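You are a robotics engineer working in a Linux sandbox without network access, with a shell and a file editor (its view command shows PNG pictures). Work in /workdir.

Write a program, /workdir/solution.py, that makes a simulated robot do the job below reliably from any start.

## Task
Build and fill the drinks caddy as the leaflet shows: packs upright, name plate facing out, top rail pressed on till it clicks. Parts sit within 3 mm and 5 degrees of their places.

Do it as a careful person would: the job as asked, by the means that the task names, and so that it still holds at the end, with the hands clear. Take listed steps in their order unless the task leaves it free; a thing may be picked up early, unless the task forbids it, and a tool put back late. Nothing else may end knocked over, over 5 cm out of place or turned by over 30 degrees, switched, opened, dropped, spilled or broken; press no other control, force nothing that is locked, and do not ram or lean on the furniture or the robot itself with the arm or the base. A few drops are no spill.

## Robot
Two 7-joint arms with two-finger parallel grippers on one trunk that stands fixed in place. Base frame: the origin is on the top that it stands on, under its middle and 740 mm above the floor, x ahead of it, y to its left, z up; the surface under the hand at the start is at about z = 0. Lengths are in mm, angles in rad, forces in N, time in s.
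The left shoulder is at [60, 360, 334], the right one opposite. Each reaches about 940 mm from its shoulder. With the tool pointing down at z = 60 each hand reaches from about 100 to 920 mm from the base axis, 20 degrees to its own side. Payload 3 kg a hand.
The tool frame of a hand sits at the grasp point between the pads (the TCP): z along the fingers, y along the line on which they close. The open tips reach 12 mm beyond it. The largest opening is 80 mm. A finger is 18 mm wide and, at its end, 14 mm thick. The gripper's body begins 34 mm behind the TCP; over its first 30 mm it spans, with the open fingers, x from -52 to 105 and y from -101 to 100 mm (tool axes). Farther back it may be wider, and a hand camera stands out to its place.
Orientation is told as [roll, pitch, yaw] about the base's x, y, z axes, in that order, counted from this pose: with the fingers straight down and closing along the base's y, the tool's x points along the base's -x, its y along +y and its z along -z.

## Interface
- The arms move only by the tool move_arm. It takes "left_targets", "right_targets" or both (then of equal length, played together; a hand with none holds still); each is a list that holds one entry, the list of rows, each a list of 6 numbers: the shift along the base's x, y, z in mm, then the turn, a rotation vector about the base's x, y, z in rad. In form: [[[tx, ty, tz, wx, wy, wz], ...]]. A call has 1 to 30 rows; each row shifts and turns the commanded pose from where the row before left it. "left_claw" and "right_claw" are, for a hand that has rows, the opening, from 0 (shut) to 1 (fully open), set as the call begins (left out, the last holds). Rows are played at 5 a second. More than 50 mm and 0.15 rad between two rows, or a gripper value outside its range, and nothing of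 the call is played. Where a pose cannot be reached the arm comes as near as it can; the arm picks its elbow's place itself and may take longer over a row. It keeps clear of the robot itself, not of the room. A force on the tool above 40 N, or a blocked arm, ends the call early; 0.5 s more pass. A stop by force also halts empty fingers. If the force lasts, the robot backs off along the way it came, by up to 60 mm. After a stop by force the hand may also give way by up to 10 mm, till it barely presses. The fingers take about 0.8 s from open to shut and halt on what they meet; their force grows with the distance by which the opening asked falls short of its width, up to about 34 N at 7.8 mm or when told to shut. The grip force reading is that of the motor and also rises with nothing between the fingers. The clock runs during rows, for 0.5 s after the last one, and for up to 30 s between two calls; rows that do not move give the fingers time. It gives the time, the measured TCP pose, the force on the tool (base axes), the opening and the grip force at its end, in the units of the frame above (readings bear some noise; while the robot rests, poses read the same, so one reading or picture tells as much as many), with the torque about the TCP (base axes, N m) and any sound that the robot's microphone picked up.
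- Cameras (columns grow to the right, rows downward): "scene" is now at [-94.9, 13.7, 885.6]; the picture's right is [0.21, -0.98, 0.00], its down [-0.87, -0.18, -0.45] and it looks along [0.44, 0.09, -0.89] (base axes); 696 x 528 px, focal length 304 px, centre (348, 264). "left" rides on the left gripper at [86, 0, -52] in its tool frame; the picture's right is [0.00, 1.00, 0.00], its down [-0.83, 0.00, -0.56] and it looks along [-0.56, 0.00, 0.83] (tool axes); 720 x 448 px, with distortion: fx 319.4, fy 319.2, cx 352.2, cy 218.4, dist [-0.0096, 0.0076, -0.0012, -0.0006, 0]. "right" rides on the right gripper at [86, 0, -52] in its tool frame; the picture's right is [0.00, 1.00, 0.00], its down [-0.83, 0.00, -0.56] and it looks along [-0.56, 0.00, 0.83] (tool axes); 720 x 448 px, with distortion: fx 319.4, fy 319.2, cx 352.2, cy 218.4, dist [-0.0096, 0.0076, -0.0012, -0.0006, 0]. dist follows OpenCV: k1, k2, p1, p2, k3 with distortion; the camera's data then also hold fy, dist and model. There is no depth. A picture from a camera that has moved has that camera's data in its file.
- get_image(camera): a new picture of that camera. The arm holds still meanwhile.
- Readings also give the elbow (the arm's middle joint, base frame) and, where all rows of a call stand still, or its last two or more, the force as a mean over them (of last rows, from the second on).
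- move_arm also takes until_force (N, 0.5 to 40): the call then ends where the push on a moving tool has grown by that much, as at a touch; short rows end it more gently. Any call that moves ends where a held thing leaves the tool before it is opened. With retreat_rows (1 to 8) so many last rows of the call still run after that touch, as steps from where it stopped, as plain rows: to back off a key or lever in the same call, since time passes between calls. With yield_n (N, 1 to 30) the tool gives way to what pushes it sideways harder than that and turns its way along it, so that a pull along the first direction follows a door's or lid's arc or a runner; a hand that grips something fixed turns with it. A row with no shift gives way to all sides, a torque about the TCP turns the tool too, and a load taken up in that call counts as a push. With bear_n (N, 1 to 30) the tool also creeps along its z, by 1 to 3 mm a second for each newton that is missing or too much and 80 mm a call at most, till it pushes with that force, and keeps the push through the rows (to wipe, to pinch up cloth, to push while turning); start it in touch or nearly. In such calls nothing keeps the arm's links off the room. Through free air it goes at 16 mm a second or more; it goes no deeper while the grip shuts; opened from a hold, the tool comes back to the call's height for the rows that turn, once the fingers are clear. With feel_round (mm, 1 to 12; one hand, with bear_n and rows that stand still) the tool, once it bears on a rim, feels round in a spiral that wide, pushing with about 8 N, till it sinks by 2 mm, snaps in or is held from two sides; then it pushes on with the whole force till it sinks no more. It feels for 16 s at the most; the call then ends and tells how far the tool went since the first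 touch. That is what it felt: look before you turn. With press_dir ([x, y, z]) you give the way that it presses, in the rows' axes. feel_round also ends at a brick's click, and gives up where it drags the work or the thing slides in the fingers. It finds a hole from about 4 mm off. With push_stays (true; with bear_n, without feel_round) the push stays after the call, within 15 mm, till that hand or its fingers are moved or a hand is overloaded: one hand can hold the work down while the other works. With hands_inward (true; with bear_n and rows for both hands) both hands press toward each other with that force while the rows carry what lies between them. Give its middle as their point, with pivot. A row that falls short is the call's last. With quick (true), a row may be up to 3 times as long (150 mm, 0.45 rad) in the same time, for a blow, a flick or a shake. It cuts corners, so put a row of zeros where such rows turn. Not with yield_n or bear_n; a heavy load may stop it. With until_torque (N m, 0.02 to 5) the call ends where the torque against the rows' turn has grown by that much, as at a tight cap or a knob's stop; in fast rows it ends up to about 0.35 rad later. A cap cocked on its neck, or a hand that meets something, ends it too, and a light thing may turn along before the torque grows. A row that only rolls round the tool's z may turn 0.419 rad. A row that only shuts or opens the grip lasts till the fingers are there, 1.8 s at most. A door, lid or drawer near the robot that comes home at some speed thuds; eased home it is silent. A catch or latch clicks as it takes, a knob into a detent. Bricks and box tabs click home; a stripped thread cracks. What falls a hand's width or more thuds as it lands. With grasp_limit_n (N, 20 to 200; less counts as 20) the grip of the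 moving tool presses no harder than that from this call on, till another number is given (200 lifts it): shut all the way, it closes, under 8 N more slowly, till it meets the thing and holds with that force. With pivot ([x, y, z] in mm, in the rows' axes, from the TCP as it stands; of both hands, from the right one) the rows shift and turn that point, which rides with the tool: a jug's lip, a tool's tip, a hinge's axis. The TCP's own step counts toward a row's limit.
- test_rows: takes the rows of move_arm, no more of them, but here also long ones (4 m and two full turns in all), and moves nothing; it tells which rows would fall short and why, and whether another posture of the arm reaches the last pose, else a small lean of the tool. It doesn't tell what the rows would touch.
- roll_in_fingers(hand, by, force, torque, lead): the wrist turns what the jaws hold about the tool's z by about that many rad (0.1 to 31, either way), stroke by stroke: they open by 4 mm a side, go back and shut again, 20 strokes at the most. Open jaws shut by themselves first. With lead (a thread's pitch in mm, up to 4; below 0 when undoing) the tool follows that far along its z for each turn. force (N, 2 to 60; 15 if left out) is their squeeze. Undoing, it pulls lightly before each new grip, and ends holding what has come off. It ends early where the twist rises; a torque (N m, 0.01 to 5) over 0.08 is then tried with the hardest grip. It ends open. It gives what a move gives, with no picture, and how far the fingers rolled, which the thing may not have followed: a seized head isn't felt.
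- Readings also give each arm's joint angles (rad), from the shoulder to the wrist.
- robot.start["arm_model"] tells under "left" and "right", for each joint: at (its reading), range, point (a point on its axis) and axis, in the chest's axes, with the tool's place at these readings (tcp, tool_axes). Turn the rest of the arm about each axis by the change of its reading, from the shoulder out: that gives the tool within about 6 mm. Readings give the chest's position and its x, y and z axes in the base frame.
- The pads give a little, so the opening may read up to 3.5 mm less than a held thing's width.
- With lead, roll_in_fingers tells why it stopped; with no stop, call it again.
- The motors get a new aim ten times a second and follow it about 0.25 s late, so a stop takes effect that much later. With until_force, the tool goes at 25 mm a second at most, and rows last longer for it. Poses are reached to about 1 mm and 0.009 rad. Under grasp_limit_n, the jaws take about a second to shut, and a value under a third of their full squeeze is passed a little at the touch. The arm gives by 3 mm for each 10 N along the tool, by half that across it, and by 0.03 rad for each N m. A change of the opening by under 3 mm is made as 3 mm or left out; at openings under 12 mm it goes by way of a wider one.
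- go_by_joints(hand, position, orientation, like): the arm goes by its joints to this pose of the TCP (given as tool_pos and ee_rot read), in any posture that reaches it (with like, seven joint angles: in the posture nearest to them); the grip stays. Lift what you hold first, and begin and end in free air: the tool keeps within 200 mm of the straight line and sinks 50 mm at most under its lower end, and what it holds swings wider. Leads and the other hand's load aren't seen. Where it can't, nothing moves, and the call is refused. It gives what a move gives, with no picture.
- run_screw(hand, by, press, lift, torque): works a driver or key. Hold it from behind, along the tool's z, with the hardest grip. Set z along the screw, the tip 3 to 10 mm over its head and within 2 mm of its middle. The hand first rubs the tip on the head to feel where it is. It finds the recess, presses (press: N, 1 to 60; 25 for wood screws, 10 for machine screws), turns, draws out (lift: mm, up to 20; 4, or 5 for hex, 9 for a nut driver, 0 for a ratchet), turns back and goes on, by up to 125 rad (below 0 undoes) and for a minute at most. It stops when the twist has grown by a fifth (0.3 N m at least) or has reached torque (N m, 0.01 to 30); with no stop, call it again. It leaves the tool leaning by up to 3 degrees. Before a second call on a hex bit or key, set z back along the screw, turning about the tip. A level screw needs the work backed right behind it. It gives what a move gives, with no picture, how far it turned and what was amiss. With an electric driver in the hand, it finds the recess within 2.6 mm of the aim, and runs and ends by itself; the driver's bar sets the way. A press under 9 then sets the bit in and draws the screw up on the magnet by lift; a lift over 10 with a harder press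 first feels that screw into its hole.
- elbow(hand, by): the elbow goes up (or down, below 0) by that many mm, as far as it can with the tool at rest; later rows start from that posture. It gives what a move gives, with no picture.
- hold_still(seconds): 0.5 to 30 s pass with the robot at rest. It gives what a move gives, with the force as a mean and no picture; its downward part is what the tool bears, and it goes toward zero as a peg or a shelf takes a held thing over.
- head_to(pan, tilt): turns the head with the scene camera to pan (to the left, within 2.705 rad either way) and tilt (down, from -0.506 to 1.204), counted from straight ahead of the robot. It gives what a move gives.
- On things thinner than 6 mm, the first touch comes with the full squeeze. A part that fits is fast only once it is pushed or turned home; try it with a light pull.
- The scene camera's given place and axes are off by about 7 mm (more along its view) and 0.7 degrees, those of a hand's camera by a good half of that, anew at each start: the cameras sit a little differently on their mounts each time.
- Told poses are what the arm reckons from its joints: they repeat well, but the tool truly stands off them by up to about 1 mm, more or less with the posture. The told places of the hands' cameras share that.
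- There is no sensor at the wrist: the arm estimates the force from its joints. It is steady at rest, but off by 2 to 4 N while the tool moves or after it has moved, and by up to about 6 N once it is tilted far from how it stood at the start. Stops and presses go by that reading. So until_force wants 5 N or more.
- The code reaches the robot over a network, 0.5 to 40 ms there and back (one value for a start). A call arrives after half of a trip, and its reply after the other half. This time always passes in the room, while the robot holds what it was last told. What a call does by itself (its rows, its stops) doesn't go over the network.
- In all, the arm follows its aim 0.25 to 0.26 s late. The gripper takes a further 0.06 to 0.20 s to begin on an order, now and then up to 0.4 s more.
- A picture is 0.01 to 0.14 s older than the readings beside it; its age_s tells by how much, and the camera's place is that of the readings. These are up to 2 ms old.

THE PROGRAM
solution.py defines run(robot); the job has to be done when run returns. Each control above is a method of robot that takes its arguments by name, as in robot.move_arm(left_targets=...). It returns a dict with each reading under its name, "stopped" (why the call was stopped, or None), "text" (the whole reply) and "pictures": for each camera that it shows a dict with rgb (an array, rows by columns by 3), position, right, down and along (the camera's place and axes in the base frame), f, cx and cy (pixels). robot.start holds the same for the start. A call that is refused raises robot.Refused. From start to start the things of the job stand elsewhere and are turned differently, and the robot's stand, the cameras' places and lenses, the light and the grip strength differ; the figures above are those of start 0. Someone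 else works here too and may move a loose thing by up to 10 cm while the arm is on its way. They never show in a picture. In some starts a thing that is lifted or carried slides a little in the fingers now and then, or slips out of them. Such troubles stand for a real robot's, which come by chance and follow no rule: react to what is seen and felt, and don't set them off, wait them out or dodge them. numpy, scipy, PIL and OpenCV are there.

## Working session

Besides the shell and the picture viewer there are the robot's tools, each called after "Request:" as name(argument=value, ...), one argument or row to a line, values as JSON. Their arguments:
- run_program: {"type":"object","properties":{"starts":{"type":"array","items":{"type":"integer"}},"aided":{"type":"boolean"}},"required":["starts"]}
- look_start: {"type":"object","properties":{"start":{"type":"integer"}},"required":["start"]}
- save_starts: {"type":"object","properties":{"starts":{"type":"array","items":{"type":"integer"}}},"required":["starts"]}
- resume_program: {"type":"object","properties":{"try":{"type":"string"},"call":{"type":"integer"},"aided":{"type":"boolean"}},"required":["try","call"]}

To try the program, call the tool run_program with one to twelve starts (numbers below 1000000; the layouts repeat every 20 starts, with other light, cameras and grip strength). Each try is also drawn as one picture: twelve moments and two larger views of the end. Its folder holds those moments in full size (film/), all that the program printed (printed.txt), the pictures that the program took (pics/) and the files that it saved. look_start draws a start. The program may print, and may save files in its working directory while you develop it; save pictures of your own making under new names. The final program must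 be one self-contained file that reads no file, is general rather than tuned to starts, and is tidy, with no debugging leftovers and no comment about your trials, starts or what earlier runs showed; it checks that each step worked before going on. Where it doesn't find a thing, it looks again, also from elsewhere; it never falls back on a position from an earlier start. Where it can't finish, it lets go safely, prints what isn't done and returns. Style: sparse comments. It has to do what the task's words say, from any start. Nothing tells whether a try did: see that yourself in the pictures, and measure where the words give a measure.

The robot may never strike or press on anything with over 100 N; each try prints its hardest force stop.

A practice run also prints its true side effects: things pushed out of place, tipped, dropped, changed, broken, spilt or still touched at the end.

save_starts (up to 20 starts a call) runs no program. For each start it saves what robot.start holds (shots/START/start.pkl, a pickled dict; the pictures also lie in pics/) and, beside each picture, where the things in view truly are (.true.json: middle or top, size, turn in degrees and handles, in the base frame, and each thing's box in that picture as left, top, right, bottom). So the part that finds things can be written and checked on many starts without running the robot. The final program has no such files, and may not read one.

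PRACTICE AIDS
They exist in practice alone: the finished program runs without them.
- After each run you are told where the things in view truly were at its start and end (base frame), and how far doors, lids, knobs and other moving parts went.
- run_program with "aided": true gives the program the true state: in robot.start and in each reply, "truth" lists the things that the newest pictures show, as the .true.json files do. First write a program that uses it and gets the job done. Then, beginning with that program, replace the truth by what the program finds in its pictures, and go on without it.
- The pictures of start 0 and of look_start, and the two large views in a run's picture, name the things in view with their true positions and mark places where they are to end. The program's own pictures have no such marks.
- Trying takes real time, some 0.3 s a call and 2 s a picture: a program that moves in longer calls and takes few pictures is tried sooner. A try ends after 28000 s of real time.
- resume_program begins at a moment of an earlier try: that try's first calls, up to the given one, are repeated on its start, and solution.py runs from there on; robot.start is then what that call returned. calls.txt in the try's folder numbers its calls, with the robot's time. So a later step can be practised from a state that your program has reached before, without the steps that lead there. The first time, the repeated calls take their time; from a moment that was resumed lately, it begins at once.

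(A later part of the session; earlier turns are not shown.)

```bash
cd /workdir; cat src/g_scene.py
```

```text
# ---------------------------------------------------------------- knowing where things are

# For each hand: where its camera looks (point, distance, yaw, tilt), and what it seeks in which part of the table.
LOOKS = {"left": (((400, 520, 0), 370, 0, 0.6), ((340, 480, 30), 290, 1.0, 0.45), ((380, 200, 0), 400, -0.6, 0.6),
                  ((300, 140, 0), 370, -1.0, 0.45)),
         "right": (((450, -400, 0), 400, 0, 0.6), ((420, -330, 20), 320, 1.6, 0.1), ((380, -170, 20), 320, 3.0, 0.1),
                   ((450, -120, 0), 400, 0, 0.6), ((400, -130, 20), 300, 0, 0.1), ((400, -100, 20), 320, -1.2, 0.1),
                   ((330, 60, 0), 400, 0.6, 0.6))}
KIT = {"left": (("long side", SIDE, 2), ("middle wall", MIDDLE, 1), ("top rail", RAIL, 1)),
       "right": (("divider", DIVIDER, 5), ("pack", PACK, 8), ("name plate", PLATE, 1))}
ZONES = {"left": ((150, 520), (250, 660)), "right": ((180, 620), (-520, 150)), "base": ((150, 420), (-30, 330))}
SEEN = 0.5


class Scene(Cell):
    def __init__(self, robot):
        super().__init__(robot)
        self.base, self.leaflet = Thing("base", BASE, None), Thing("leaflet", LEAFLET, None)
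        self.overviews = {}

    def screens(self, *apart):
        held = {arm.held: (Shape(arm.held.shape.boxes + GROW * 2), arm.T @ inv(arm.grasp))
                for arm in self.arms.values() if arm.held}
        return [held.get(thing, (thing.shape, thing.T)) for thing in self.things if thing not in apart and not thing.lost]

    def looks_of(self, thing):
        """The shape to know a thing by: the base counts with what has been built on it."""
        parts = [(part.shape, part.home) for part in self.things if part.home is not None and part.shape is not PACK]
        return built_shape(parts) if thing is self.base else thing.shape

    def loose(self, shape=None):
        return [thing for thing in self.things if thing.home is None and thing not in (self.base, self.leaflet)
                and shape in (None, thing.shape)]

    def move_base(self, T):
        self.base.T = T
        for thing in self.things:
            if thing.home is not None:
                thing.T = T @ thing.home

    def look_round(self, arm, at, count, distance=240):
        poses = [arm.viewpoint(at, distance, yaw, tilt) for yaw in np.arange(12) * PI / 6 for tilt in (0.7, 0.35, 0)]
        return [self.view(arm, T) for T in self.varied(arm, poses, count)]

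    def glance(self, arm, thing):
        """A picture of a thing from aside, at the least turn of the hand."""
        yaw = np.arctan2(-arm.T[1, 0], -arm.T[0, 0])
        for turn in (0.7, 1.4, 2.2, 0):
            poses = [arm.viewpoint(thing.middle, 230, yaw + way * turn, tilt) for way in (-1, 1) for tilt in (0, 0.35)]
            for T in self.usable(arm, poses, 20, 2)[:1]:
                return [self.view(arm, T)]
        return [arm.look()]

    def survey(self):
        for arm in self.arms.values():
            known = list(self.things)
            for swing in (0, 0.35, -0.35):
                self.things = list(known)
                try:
                    self.take_stock(arm, swing)
                    break
                except Trouble as trouble:
                    print("Looking again:", trouble)
            else:
                raise Trouble("not all parts were found")
        self.outlines = self.trays()

    def take_stock(self, arm, swing):
        poses = [arm.viewpoint(at, distance, yaw + swing, tilt) for at, distance, yaw, tilt in LOOKS[arm.side]]
        views = [self.view(arm, T) for T in poses if self.usable(arm, [T], 10, 10)]
        self.find_base(arm, views)
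        self.overviews[arm.side] = views
        if len(self.overviews) == 2:
            self.find_leaflet(sum(self.overviews.values(), []))
        for name, shape, count in KIT[arm.side]:
            if shape is PACK:
                self.things += self.find_packs(views, ZONES[arm.side], list(TINTS))
                continue
            found = search(views, shape, ZONES[arm.side], count + 1, (TRAY_TOP,), RESTS[:1], self.screens())
            if len(found) < count or found[count - 1][0] < 0.6:
                raise Trouble("a %s is missing" % name)
            self.things += [Thing(name, shape, T) for _, T in found[:count]]

    def find_base(self, arm, views):
        """Finds the base, and from it how this hand's camera sits."""
        def merit(T):
            return sum(sorted(support([view], BASE, snap([view], BASE, T, (16, 16, 12, 0, 0, 0.04))) for view in views)[-2:])

        base = self.base
        base.T = max(candidates(views, BASE, 0, ZONES["base"], 6, step=2.5) + [base.T] * (base in self.things), key=merit)
        close = self.look_round(arm, base.middle, 5)
        calibrate(arm, views + close, base)
        base.T = max((base.T, base.T @ ABOUT_FACE), key=lambda T: support(close, SLOT, T))
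        if len(close) < 3 or support(close, BASE, base.T) < 0.6:
            raise Trouble("the base is not clear to see")
        arm.recentre(pad_offset(views + close, arm.width))
        arm.doubt = 0
        if base not in self.things:
            self.things.append(base)

    def find_leaflet(self, views):
        found = [fit(views, LEAFLET, snap(views, LEAFLET, leaning(LEAFLET_X, y), (14, 25, 3, 0, 0, 0.05)),
                     (8, 8, 2, 0.005, 0.01, 0.03)) for y in range(10, 330, 40)]
        self.leaflet.T = max(found, key=lambda T: support(views, LEAFLET, T))
        if support(views, LEAFLET, self.leaflet.T) < SEEN:
            raise Trouble("the leaflet is not clear to see")
        self.things.append(self.leaflet)

    def find_packs(self, views, region, flavours, floors=(0, TRAY_TOP)):
        screens = self.screens()
        found = search(views, PACK, region, len(flavours) + 4, floors, RESTS, screens)
        found = [(score, T) for score, T in found if score > SEEN]
        others = [screens + [(PACK, U) for score, U in found if U is not T and score > 0.6] for _, T in found]
        tints = [tint_of(views, T, hiding) for (_, T), hiding in zip(found, others)]
        cost = np.array([[(norm(tint - TINTS[flavour]) / 0.3) ** 2 + (0.8 - score) * 4
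                          for tint, (score, _) in zip(tints, found)] for flavour in flavours])
        rows, columns = linear_sum_assignment(cost)
        if len(rows) < len(flavours) or cost[rows, columns].max() > 1.3:
            raise Trouble("a pack is missing")
        packs = []
        for flavour, k in zip(flavours, columns):
            T = found[k][1] if found[k][1][2, 2] > -0.7 else found[k][1] @ HEAD_DOWN
            wrong_way = uprightness(views, T, others[k]) < (-0.5 if T[2, 2] > 0.7 else 0)
            packs.append(Thing(flavour, PACK, T @ HEAD_DOWN if wrong_way else T))
        return packs

    def spot(self, views, thing, reach=5.0):
        """Corrects the pose of a resting thing from new pictures; tells whether they show it there."""
        shape, screens, prior = self.looks_of(thing), self.screens(thing), levelled(thing.shape, thing.T)
        turn = 1.6 / np.max(shape.hi - shape.lo)
        T = snap(views, shape, prior, (reach, reach, 1.2, 0, 0, reach * turn), screens)
        T = fit(views, shape, T, (reach / 2, reach / 2, 1, 0.003, 0.003, reach * turn), screens, prior=prior)
        if support(views, shape, T, screens, 1) < SEEN:
            return False
        if thing is self.base:
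            self.move_base(flat(*T[:3, 3], yaw_of(T)))
        else:
            thing.T = T
        return True

    def find_lost(self):
        for thing in self.things:
            if thing.lost:
                self.find_again(thing)

    def find_again(self, thing):
        """Seeks a thing that is no longer where it was, near there first."""
        thing.lost, at = True, thing.middle * (1, 1, 0)
        busy = [arm for arm in self.arms.values() if arm.held]
        arm = busy[0] if busy else self.arms["left" if at[1] > 220 else "right"]
        for distance, reach in ((300, 150), (400, 300)):
            views = self.look_round(arm, at, 4, distance)
            region = [around(at[0], reach), around(at[1], reach)]
            try:
                self.seek(views, thing, region)
                thing.lost = False
                return
            except Trouble as trouble:
                print("Looking again:", trouble)
        raise Trouble("the %s is not to be found" % thing.name)

    def seek(self, views, thing, region):
        if thing.shape is PACK:
            thing.T = self.find_packs(views, region, [thing.name], (0, TRAY_TOP, BASE_TOP))[0].T
            return
        if thing is self.base:
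            scored = []
            for T in candidates(views, BASE, 0, region, 4, step=2):
                for turned in (T, T @ ABOUT_FACE):
                    self.move_base(turned)
                    if self.spot(views, thing, 8):
                        scored.append((sum(support(views, shape, thing.T, self.screens()) for shape in (BASE, SLOT)), thing.T))
            if not scored:
                raise Trouble("the base is missing")
            self.move_base(max(scored, key=lambda item: item[0])[1])
            return
        found = search(views, thing.shape, region, 3, (0, TRAY_TOP, BASE_TOP), RESTS[:2], self.screens())
        if not found or found[0][0] < 0.6:
            raise Trouble("the %s is missing" % thing.name)
        thing.T = found[0][1]

    def face_plate(self, plate):
        """Turns the name plate's axes so that its printed face is the one toward -y."""
        arm, marks = self.arms["left" if plate.middle[1] > 220 else "right"], {}
        for side in sorted((-1, 1), key=lambda side: side * plate.T[0, 1]):
            out = side * plate.T[:3, 1]
            yaw = np.arctan2(-out[1], -out[0])
            poses = [arm.viewpoint(plate.middle, distance, yaw + swing, tilt)
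                     for distance in (220, 270) for swing in (0, -0.4, 0.4) for tilt in (0, 0.12)]
            for T in self.usable(arm, poses, 15)[:2]:
                views = [self.view(arm, T)]
                if not self.spot(views, plate):
                    plate.lost = True
                    raise Trouble("it is no longer there")
                mark = lettering(views, plate.T, side, self.screens(plate))
                if mark is not None:
                    marks[side] = mark
                    break
            if marks.get(side, 0) > 0.03:
                break
        if not marks:
            raise Trouble("neither of its faces can be seen")
        side = max(marks, key=marks.get)
        if (side if len(marks) == 2 or marks[side] > 0.018 else -side) > 0:
            plate.T = plate.T @ ABOUT_FACE

    def trays(self):
        """The two trays, placed by the parts that stand in their racks."""
        trays = []
        for racked, ahead in ((self.loose(MIDDLE), -35), (self.loose(DIVIDER) + self.loose(PLATE), 60)):
            yaw = np.median([yaw_of(thing.T) % PI for thing in racked]) - PI / 2
            local = np.median([thing.T[:3, 3] @ rot(EZ * yaw) for thing in racked], 0)
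            trays.append(Thing("tray", TRAY, flat(0, 0, 0, yaw) @ flat(local[0] + ahead, local[1], 0)))
        return trays

    def bare_spots(self, shared):
        """Points of the table with nothing round them, which one hand reaches easily, or both if shared."""
        spots = np.array([(x, y, 0) for x in range(380, 670, 47) for y in range(-600, -90, 50)], float)
        costs = np.array([arm.postures([pose(spot + 78 * EZ, DOWN) for spot in spots])[1] for arm in self.arms.values()])
        easy = (costs.max(0) if shared else costs.min(0)) < 1.5
        needed = np.array([box((-40, 40), (-40, 40), (3, 110)), box((-45, 45), (-100, 100), (110, 260))])
        room = separations(solids(needed, [pose(spot) for spot in spots]), self.obstacles(floor=False), 20).reshape(-1, 2).min(1)
        return sorted(spots[easy & (room > 10)], key=lambda spot: -spot[1])[:8]
```

```bash
cd /workdir; cat src/h_handling.py
```

```text
# ---------------------------------------------------------------- choosing grips

# Where along a standing part the pads may go, how far below its top, and where along a lying one.
GRIPS = {PLATE: ((0, -16, 16, -32, 32), (7, 3), (0, -25, 25)), SIDE: ((0, -28, 28, -84, 84), (8, 5), (-28, 28, -84, 84)),
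         MIDDLE: ((0, -28, 28, -56, 56), (10,), (-28, 28)), DIVIDER: ((-ROW_Y, ROW_Y), (4.5,), (-ROW_Y, ROW_Y)),
         RAIL: ((0, -25, 25), (7.5,), (0, -40, 40)), PACK: ((0,), (10, 5), (0, -16, 16, -32, 32))}
TILTS = (0, -0.2, 0.2, -0.38, 0.38, -0.6, 0.6, -0.8, 0.8)
OPEN_BY, LET_GO_BY, TIP = 12.0, 3.0, 12.6
# How far above its place a part is when the pictures for aiming are taken.
AIMING_HEIGHTS = {PLATE: (110, 17), SIDE: (130, 17), MIDDLE: (130, 17), DIVIDER: (70,), PACK: (92,), RAIL: (55,)}

Grip = namedtuple("Grip", "cost arm grasp width spare goal", defaults=[OPEN_BY, None])


def upward(T):
    """The axis of a resting thing that points most nearly up, in its own axes."""
    k = np.abs(T[2, :3]).argmax()
    return np.eye(3)[k] * np.sign(T[2, k])


@functools.lru_cache(maxsize=None)
def grasps(shape, up):
    """The ways to take a part from its side `up`, with the hand's body and its camera clear of the part."""
    up, (lo, hi) = np.array(up), body_of(shape)
    size, top = hi - lo, (lo + hi) / 2 + up * (hi - lo) / 2
    offsets, depths, lying = GRIPS[shape]
    if not up[2]:
        deepest = size @ np.abs(up) - TIP
        offsets, depths = lying, [depth for depth in (11, 6, 2) if depth < deepest] or [deepest]
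    found, body = [], solids(shape.boxes, np.eye(4))
    for across in np.eye(3)[(up == 0) & (size < 60)]:
        along = np.cross(across, up)
        for x, depth, yaw, tilt in itertools.product(offsets, depths, (0, PI), TILTS):
            grasp = pose(top, np.c_[along, across, up]) @ pose((x, 0, -depth), pointing(yaw, tilt))
            if abs(x) + 8 < size @ np.abs(along) / 2 and separation(solids(np.vstack([HAND, LENS]), grasp), body) > 1:
                cost = abs(x) / 25 + 0.1 * (depths[0] - depth) + abs(across[0] * up[2]) + across[2] * abs(up[0]) * 3
                found.append((cost, grasp, size @ across))
    return found


def grips_from(arm, shape, up):
    return [Grip(cost, arm, grasp, width) for cost, grasp, width in grasps(shape, tuple(up))]


def effort(arm, poses, lift):
    """How awkward it is to hold each tool pose, and to rise from it."""
    costs = [arm.postures(poses + np.outer((0, 0, up, 0), (0, 0, 0, 1)))[1] for up in np.linspace(0, lift, 2 + (lift > 70))]
    return np.max(costs, 0) + 2 * np.arccos(-poses[:, 2, 2].clip(-1, 1)) ** 2


def cheapest(grips, limit=30):
    return sorted((grip for grip in grips if grip.cost < limit), key=lambda grip: grip.cost)


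def beside(grip, others):
    """Those of the other grips for which the hand that has this grip leaves room."""
    if not others:
        return []
    poses = np.array([[other.grasp, other.grasp @ pose(-EZ * HOVER)] for other in others])
    theirs = np.vstack([hand(pair, other.width + OPEN_BY) for pair, other in zip(poses, others)])
    own = hand([grip.grasp, grip.grasp @ pose(-EZ * HOVER)], grip.width + OPEN_BY)
    room = separations(theirs, own, 25).reshape(len(others), -1).min(1)
    return [other._replace(cost=other.cost + (25 - free) / 10) for other, free in zip(others, room) if free > 8]


class Planner(Scene):
    def movable(self, thing, fixed):
        """The loose things that can be got out of a thing's way: packs, and parts of its own kind."""
        return [other for other in self.loose() if other.shape in (PACK, thing.shape) and not other.lost
                and other is not thing and other not in fixed]

    def picks(self, thing, arm, fixed=()):
        """The grips with which an arm reaches a resting thing."""
        def room(grip):
            return separation(hand(shifted(thing.T @ grip.grasp, 2 * EZ), grip.width + grip.spare), obstacles, 8)

        obstacles = self.obstacles([thing, *self.movable(thing, fixed)])
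        grips = [grip if room(grip) > 2 else grip._replace(spare=5, cost=grip.cost + 3)
                 for grip in grips_from(arm, thing.shape, upward(thing.T))]
        poses, free = thing.T @ np.array([grip.grasp for grip in grips]), np.array([room(grip) for grip in grips])
        cost = effort(arm, poses, 60) + (8 - free) / 5 + 100 * (free < 1) + (arm.side in self.parked)
        for missed in thing.missed:
            cost += [2 * (norm(gap(missed.grasp, grip.grasp)[:3]) < 8) + 2 * (missed.arm is arm)
                     + 4 * (missed.arm is arm and np.allclose(missed.grasp, grip.grasp)) for grip in grips]
        return cheapest([grip._replace(cost=grip.cost + more) for grip, more in zip(grips, cost)], 50)

    def deliveries(self, thing, grips, goals):
        """One arm's grips, each with every goal that it reaches."""
        pairs = [grip._replace(goal=goal) for grip in grips for goal in goals if (goal @ grip.grasp)[2, 2] < -0.3][:3000]
        if not pairs:
            return []
        cost = effort(pairs[0].arm, np.array([grip.goal @ grip.grasp for grip in pairs]), AIMING_HEIGHTS[thing.shape][0])
        return cheapest([grip._replace(cost=grip.cost + more) for grip, more in zip(pairs, cost)], 60)

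    def least_blocked(self, thing, grips, taking, fixed=()):
        """The grips that have only movable things in their way, and the fewest of those; each with these things."""
        loose = self.movable(thing, fixed)
        bodies, obstacles = [solids(other.boxes, other.T) for other in loose], self.obstacles([thing, *loose])
        found = []
        for grip, early in itertools.product(grips[:500], (0, 8, 16) if thing.shape is DIVIDER else (0,)):
            swept = []
            if taking:
                swept.append(hand([shifted(thing.T @ grip.grasp, EZ * z) for z in (2, HOVER, 100)], grip.width + grip.spare))
            if grip.goal is not None:
                swept.append(hand([shifted(grip.goal @ grip.grasp, EZ * z) for z in (early, HOVER, 100)], grip.width + LET_GO_BY))
            if separation(np.vstack(swept), obstacles, 4) < 0.5:
                continue
            if grip.goal is not None:
                swept.append(solids(thing.shape.boxes, shifted(grip.goal, EZ * 20)))
            blocking = [other for other, body in zip(loose, bodies) if separation(np.vstack(swept), body, 4) < 3.5]
            found.append((grip._replace(cost=grip.cost + 0.4 * early), blocking))
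            if sum(not blocking for _, blocking in found) == 30:
                break
        fewest = min((len(blocking) for _, blocking in found), default=0)
        return sorted((item for item in found if len(item[1]) == fewest), key=lambda item: item[0].cost)

    def last_grips(self, thing, arm, goals, fixed=()):
        """The grips that an arm could be given in the air to take the thing to one of the goals."""
        grips = self.deliveries(thing, grips_from(arm, thing.shape, EZ), goals)
        grips = {grip.grasp.tobytes(): grip for grip in grips[::-1]}.values()
        return self.least_blocked(thing, cheapest(grips), False, fixed)

    def choose(self, thing, goals, fixed=()):
        """The grip to take a thing with, and the packs that have to make way; without a goal if it has to change hands."""
        picks = {arm: self.picks(thing, arm, fixed) for arm in self.arms.values()}
        direct = cheapest([grip for grips in picks.values() for grip in self.deliveries(thing, grips, goals)], 60)
        options = self.least_blocked(thing, direct, True, fixed)[:1]
        if not options or options[0][1] or options[0][0].cost > 6:
            for arm, grips in picks.items():
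                last = self.last_grips(thing, self.other(arm), goals, fixed)
                for grip, blocking in self.least_blocked(thing, grips, True, fixed) if last else ():
                    onward = cheapest(beside(grip, [other for other, _ in last]))
                    if onward:
                        options.append((grip._replace(cost=grip.cost + onward[0].cost + 4), blocking + last[0][1]))
        if not options and thing.shape is not PACK:
            able = [arm for arm in picks if self.last_grips(thing, arm, goals, fixed)]
            options = [(grip._replace(cost=grip.cost + (15 if arm in able else 22)), blocking) for arm, grips in picks.items()
                       if able for grip, blocking in self.least_blocked(thing, grips, True, fixed)]
        return min(options, key=lambda option: option[0].cost + 6 * len(option[1]), default=(None, None))


# ---------------------------------------------------------------- taking, passing and setting down

class Handler(Planner):
    def fetch(self, thing, goals, waiting=()):
        """Takes the thing so that it can go to one of goals(), after setting aside the packs in the way; gives the arm."""
        for _ in range(12):
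            self.find_lost()
            grip, blocking = self.choose(thing, goals(), [*waiting, *(part for part in self.loose() if part.shape is not PACK)])
            if grip is None:
                return None
            if blocking:
                self.set_aside(blocking[0], (*waiting, thing))
            elif self.take(thing, grip):
                return grip.arm
        raise Trouble("it could not be taken")

    def take(self, thing, grip):
        arm, before = grip.arm, thing.T
        thing.missed.append(grip)
        self.travel(arm, shifted(thing.T @ grip.grasp, EZ * HOVER), grip.width + grip.spare)
        thing.lost = not self.spot([arm.look()], thing)
        if thing.lost or norm(gap(before, thing.T)[:2]) > 4:
            thing.missed.pop()
            return False
        if not self.close_on(thing, grip, EZ):
            return False
        thing.missed = []
        if arm.follow(line(arm.aim, shifted(arm.aim, EZ * 12), 4) + [shifted(arm.aim, EZ * HOVER)]):
            raise Trouble("it is stuck")
        return True

    def close_on(self, thing, grip, away):
        """Comes in from the direction `away` and grips; tells whether that worked."""
        arm, target = grip.arm, thing.T @ grip.grasp
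        for start, end in ((22, 12), (12, 0)):
            lag = gap(arm.T, arm.aim) * (end == 0)
            way = [nudged(shifted(target, away * d), lag) for d in (start, end)]
            if arm.follow(way[:end > 0] + line(*way, 4), until_force=10):
                arm.shift(away * 0.8)
                break
        if norm(gap(arm.T, target)[:3]) < 3.5:
            arm.rows([STILL], 0)
            if max(grip.width - 4.5, 0.5) < arm.width < grip.width + 2:
                miss = gap(np.eye(4), inv(target) @ arm.T) * (1, 0, 1, 0, 1, 0)
                arm.held, arm.grasp = thing, grip.grasp @ nudged(np.eye(4), miss)
                arm.span, arm.opening = arm.width, grip.width
                return True
            arm.rows([STILL], grip.width + grip.spare)
        self.withdraw(arm, away)
        return False

    def withdraw(self, arm, away=EZ):
        arm.shift(away * HOVER, 20, rest=2)

    def let_go(self, arm, by, away=EZ):
        thing, arm.held = arm.held, None
        thing.T = arm.T @ inv(arm.grasp)
        arm.rows([STILL], arm.opening + by)
        self.withdraw(arm, away)

    def feel_grasp(self, arm, view):
        """Measures in a picture how the load sits between the fingers; tells how well that is borne out."""
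        shape, axes = arm.held.shape, view.tool[:3, :3]
        start = view.tool @ inv(arm.grasp)
        T = fit([view], shape, snap([view], shape, start, (1.8, 2, 0.6, 0, 0, 0), axes=axes),
                (1.5, 1.5, 0.7, 0.003, 0.008, 0.01), prior=start, axes=axes)
        arm.grasp = inv(T) @ view.tool
        return support([view], shape, T, swell=2)

    def inspect(self, arm):
        """Shows the load to the other hand's camera from the side, to find how it has slid."""
        other, shape = self.other(arm), arm.held.shape
        cameras = [pose((0, 0, 25), rot(EX * side * (PI / 2 + lean)) @ rot(EY * swing) @ rot(EZ * roll * PI / 2)) @ pose(-EZ * 250)
                   for side in (-1, 1) for lean in (0, 0.3) for swing in (-0.35, 0, 0.35) for roll in range(4)]
        relative = np.array(cameras) @ inv(other.mount)
        here, k = self.meeting(arm, relative, np.zeros(len(relative)))
        if here is None:
            raise Trouble("it cannot be shown to the other hand")
        self.travel(arm, here)
        view = self.view(other, here @ relative[k])
        screens, axes = [(Shape(np.vstack([HAND, finger_boxes(arm.width)])), arm.T)], arm.T[:3, :3]
        random = np.random.default_rng(0)
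        slides = random.normal(size=(60000, 6)) * (9, 1, 10, 0, 0.8, 0) * random.random((60000, 1)) ** 0.5
        sway = np.kron(np.eye(2), arm.grasp[:3, :3] ** 2) @ (3, 0.5, 3, 0, 0.05, 0)
        poses = hunt([view], shape, arm.T @ twisted(np.eye(4), slides) @ inv(arm.grasp), sway, 8)
        poses = [fit([view], shape, T, (3, 1.5, 3, 0.006, 0.05, 0.006), screens, axes=axes) for T in poses]
        T = max(poses, key=lambda T: support([view], shape, T, screens, 1))
        if support([view], shape, T, screens, 1) < SEEN:
            raise Trouble("it is not clear to see between the fingers")
        change = gap(inv(arm.grasp), inv(arm.T) @ T) * (1, 0, 1, 0, 1, 0)
        arm.grasp = inv(nudged(inv(arm.grasp), change))
        self.feel_grasp(arm, arm.look())
        self.park(other)

    def passing(self, giver, goals):
        """Where to offer the load, and the other hand's grip: one that suits the goals, or one from which it can come back."""
        def unblocked(arm):
            return [grip for grip, blocking in self.last_grips(thing, arm, goals) if not blocking]

        def returning():
            back = unblocked(giver)
            sides = [grip for up in (EZ, -EZ, EX, -EX) for grip in grips_from(taker, thing.shape, up)]
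            return list(itertools.islice((grip for grip in cheapest(beside(own, sides)) if not back or beside(grip, back)), 60))

        thing, taker, own = giver.held, self.other(giver), Grip(0, giver, giver.grasp, giver.opening)
        for options in (lambda: beside(own, unblocked(taker)), returning):
            grips = options()
            if grips:
                here, k = self.meeting(giver, [inv(giver.grasp) @ grip.grasp for grip in grips], [grip.cost for grip in grips])
                if here is not None:
                    return here, grips[k]
        raise Trouble("the hands cannot meet")

    def hand_over(self, giver, goals):
        thing, taker = giver.held, self.other(giver)
        here, grip = self.passing(giver, goals)
        self.travel(giver, here)
        if self.feel_grasp(giver, giver.look()) < SEEN:
            return self.inspect(giver)
        thing.T = giver.T @ inv(giver.grasp)
        self.travel(taker, thing.T @ grip.grasp @ pose(-EZ * HOVER), grip.width + OPEN_BY)
        views, screens = [taker.look()], [(Shape(np.vstack([HAND, finger_boxes(giver.width)])), giver.T)]
        found = snap(views, thing.shape, thing.T, (4, 4, 3, 0, 0, 0), screens, taker.T[:3, :3])
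        thing.T = fit(views, thing.shape, found, (2.5, 2.5, 1.5, 0.012, 0.012, 0.012), screens, prior=thing.T, axes=taker.T[:3, :3])
        if support(views, thing.shape, thing.T, screens, 2) < SEEN or not self.close_on(thing, grip, -taker.T[:3, 2]):
            return self.inspect(giver)
        self.let_go(giver, OPEN_BY, -giver.T[:3, 2])
        self.park(giver)

    def ready(self, thing, goals, height=0):
        """The grip and goal with which the held thing can come down to this height, after changing hands if need be."""
        for _ in range(6):
            arm = next(arm for arm in self.arms.values() if arm.held is thing)
            grips = self.deliveries(thing, [Grip(0, arm, arm.grasp, arm.opening)], [shifted(goal, EZ * height) for goal in goals])
            for grip, _ in self.least_blocked(thing, grips, False)[:1]:
                return grip._replace(goal=shifted(grip.goal, -EZ * height))
            self.hand_over(arm, goals)
        raise Trouble("it cannot be held as it has to be")

    def spots_for(self, up, shared=False):
        """Poses for a pack on the bare table, with its side `up` on top."""
        R = Rotation.align_vectors([EZ], [up])[0].as_matrix()
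        rest = pose(-R @ (0, 0, 41) + EZ * (np.abs(up) @ (PACK.hi - PACK.lo) / 2), R)
        return [flat(*spot, yaw) @ rest for spot in self.bare_spots(shared) for yaw in np.arange(8) * PI / 4]

    def set_aside(self, pack, waiting=()):
        """Stands a pack on a bare spot, or else lays it there as it lies."""
        for goals in (lambda: self.spots_for(EZ, True), lambda: self.spots_for(EZ), lambda: self.spots_for(upward(pack.T))):
            if self.fetch(pack, goals, waiting):
                return self.set_down(self.ready(pack, goals()))
        raise Trouble("the %s pack cannot be gripped" % pack.name)

    def set_down(self, grip):
        arm, thing, goal = grip.arm, grip.arm.held, grip.goal
        self.travel(arm, shifted(goal, EZ * 25) @ arm.grasp)
        if self.feel_grasp(arm, arm.look()) < SEEN:
            self.inspect(arm)
            return self.set_down(self.ready(thing, self.spots_for(upward(goal))))
        above, below = (shifted(goal, EZ * z) @ arm.grasp for z in (5, -4))
        arm.follow(line(arm.aim, above, 5, 0.05) + line(above, below, 1.5), until_force=7)
        self.let_go(arm, 20)
        thing.T = pose(thing.T[:3, 3] * (1, 1, 0) + goal[2, 3] * EZ, goal[:3, :3])
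        thing.lost = not self.spot([arm.look()], thing, 7)
```

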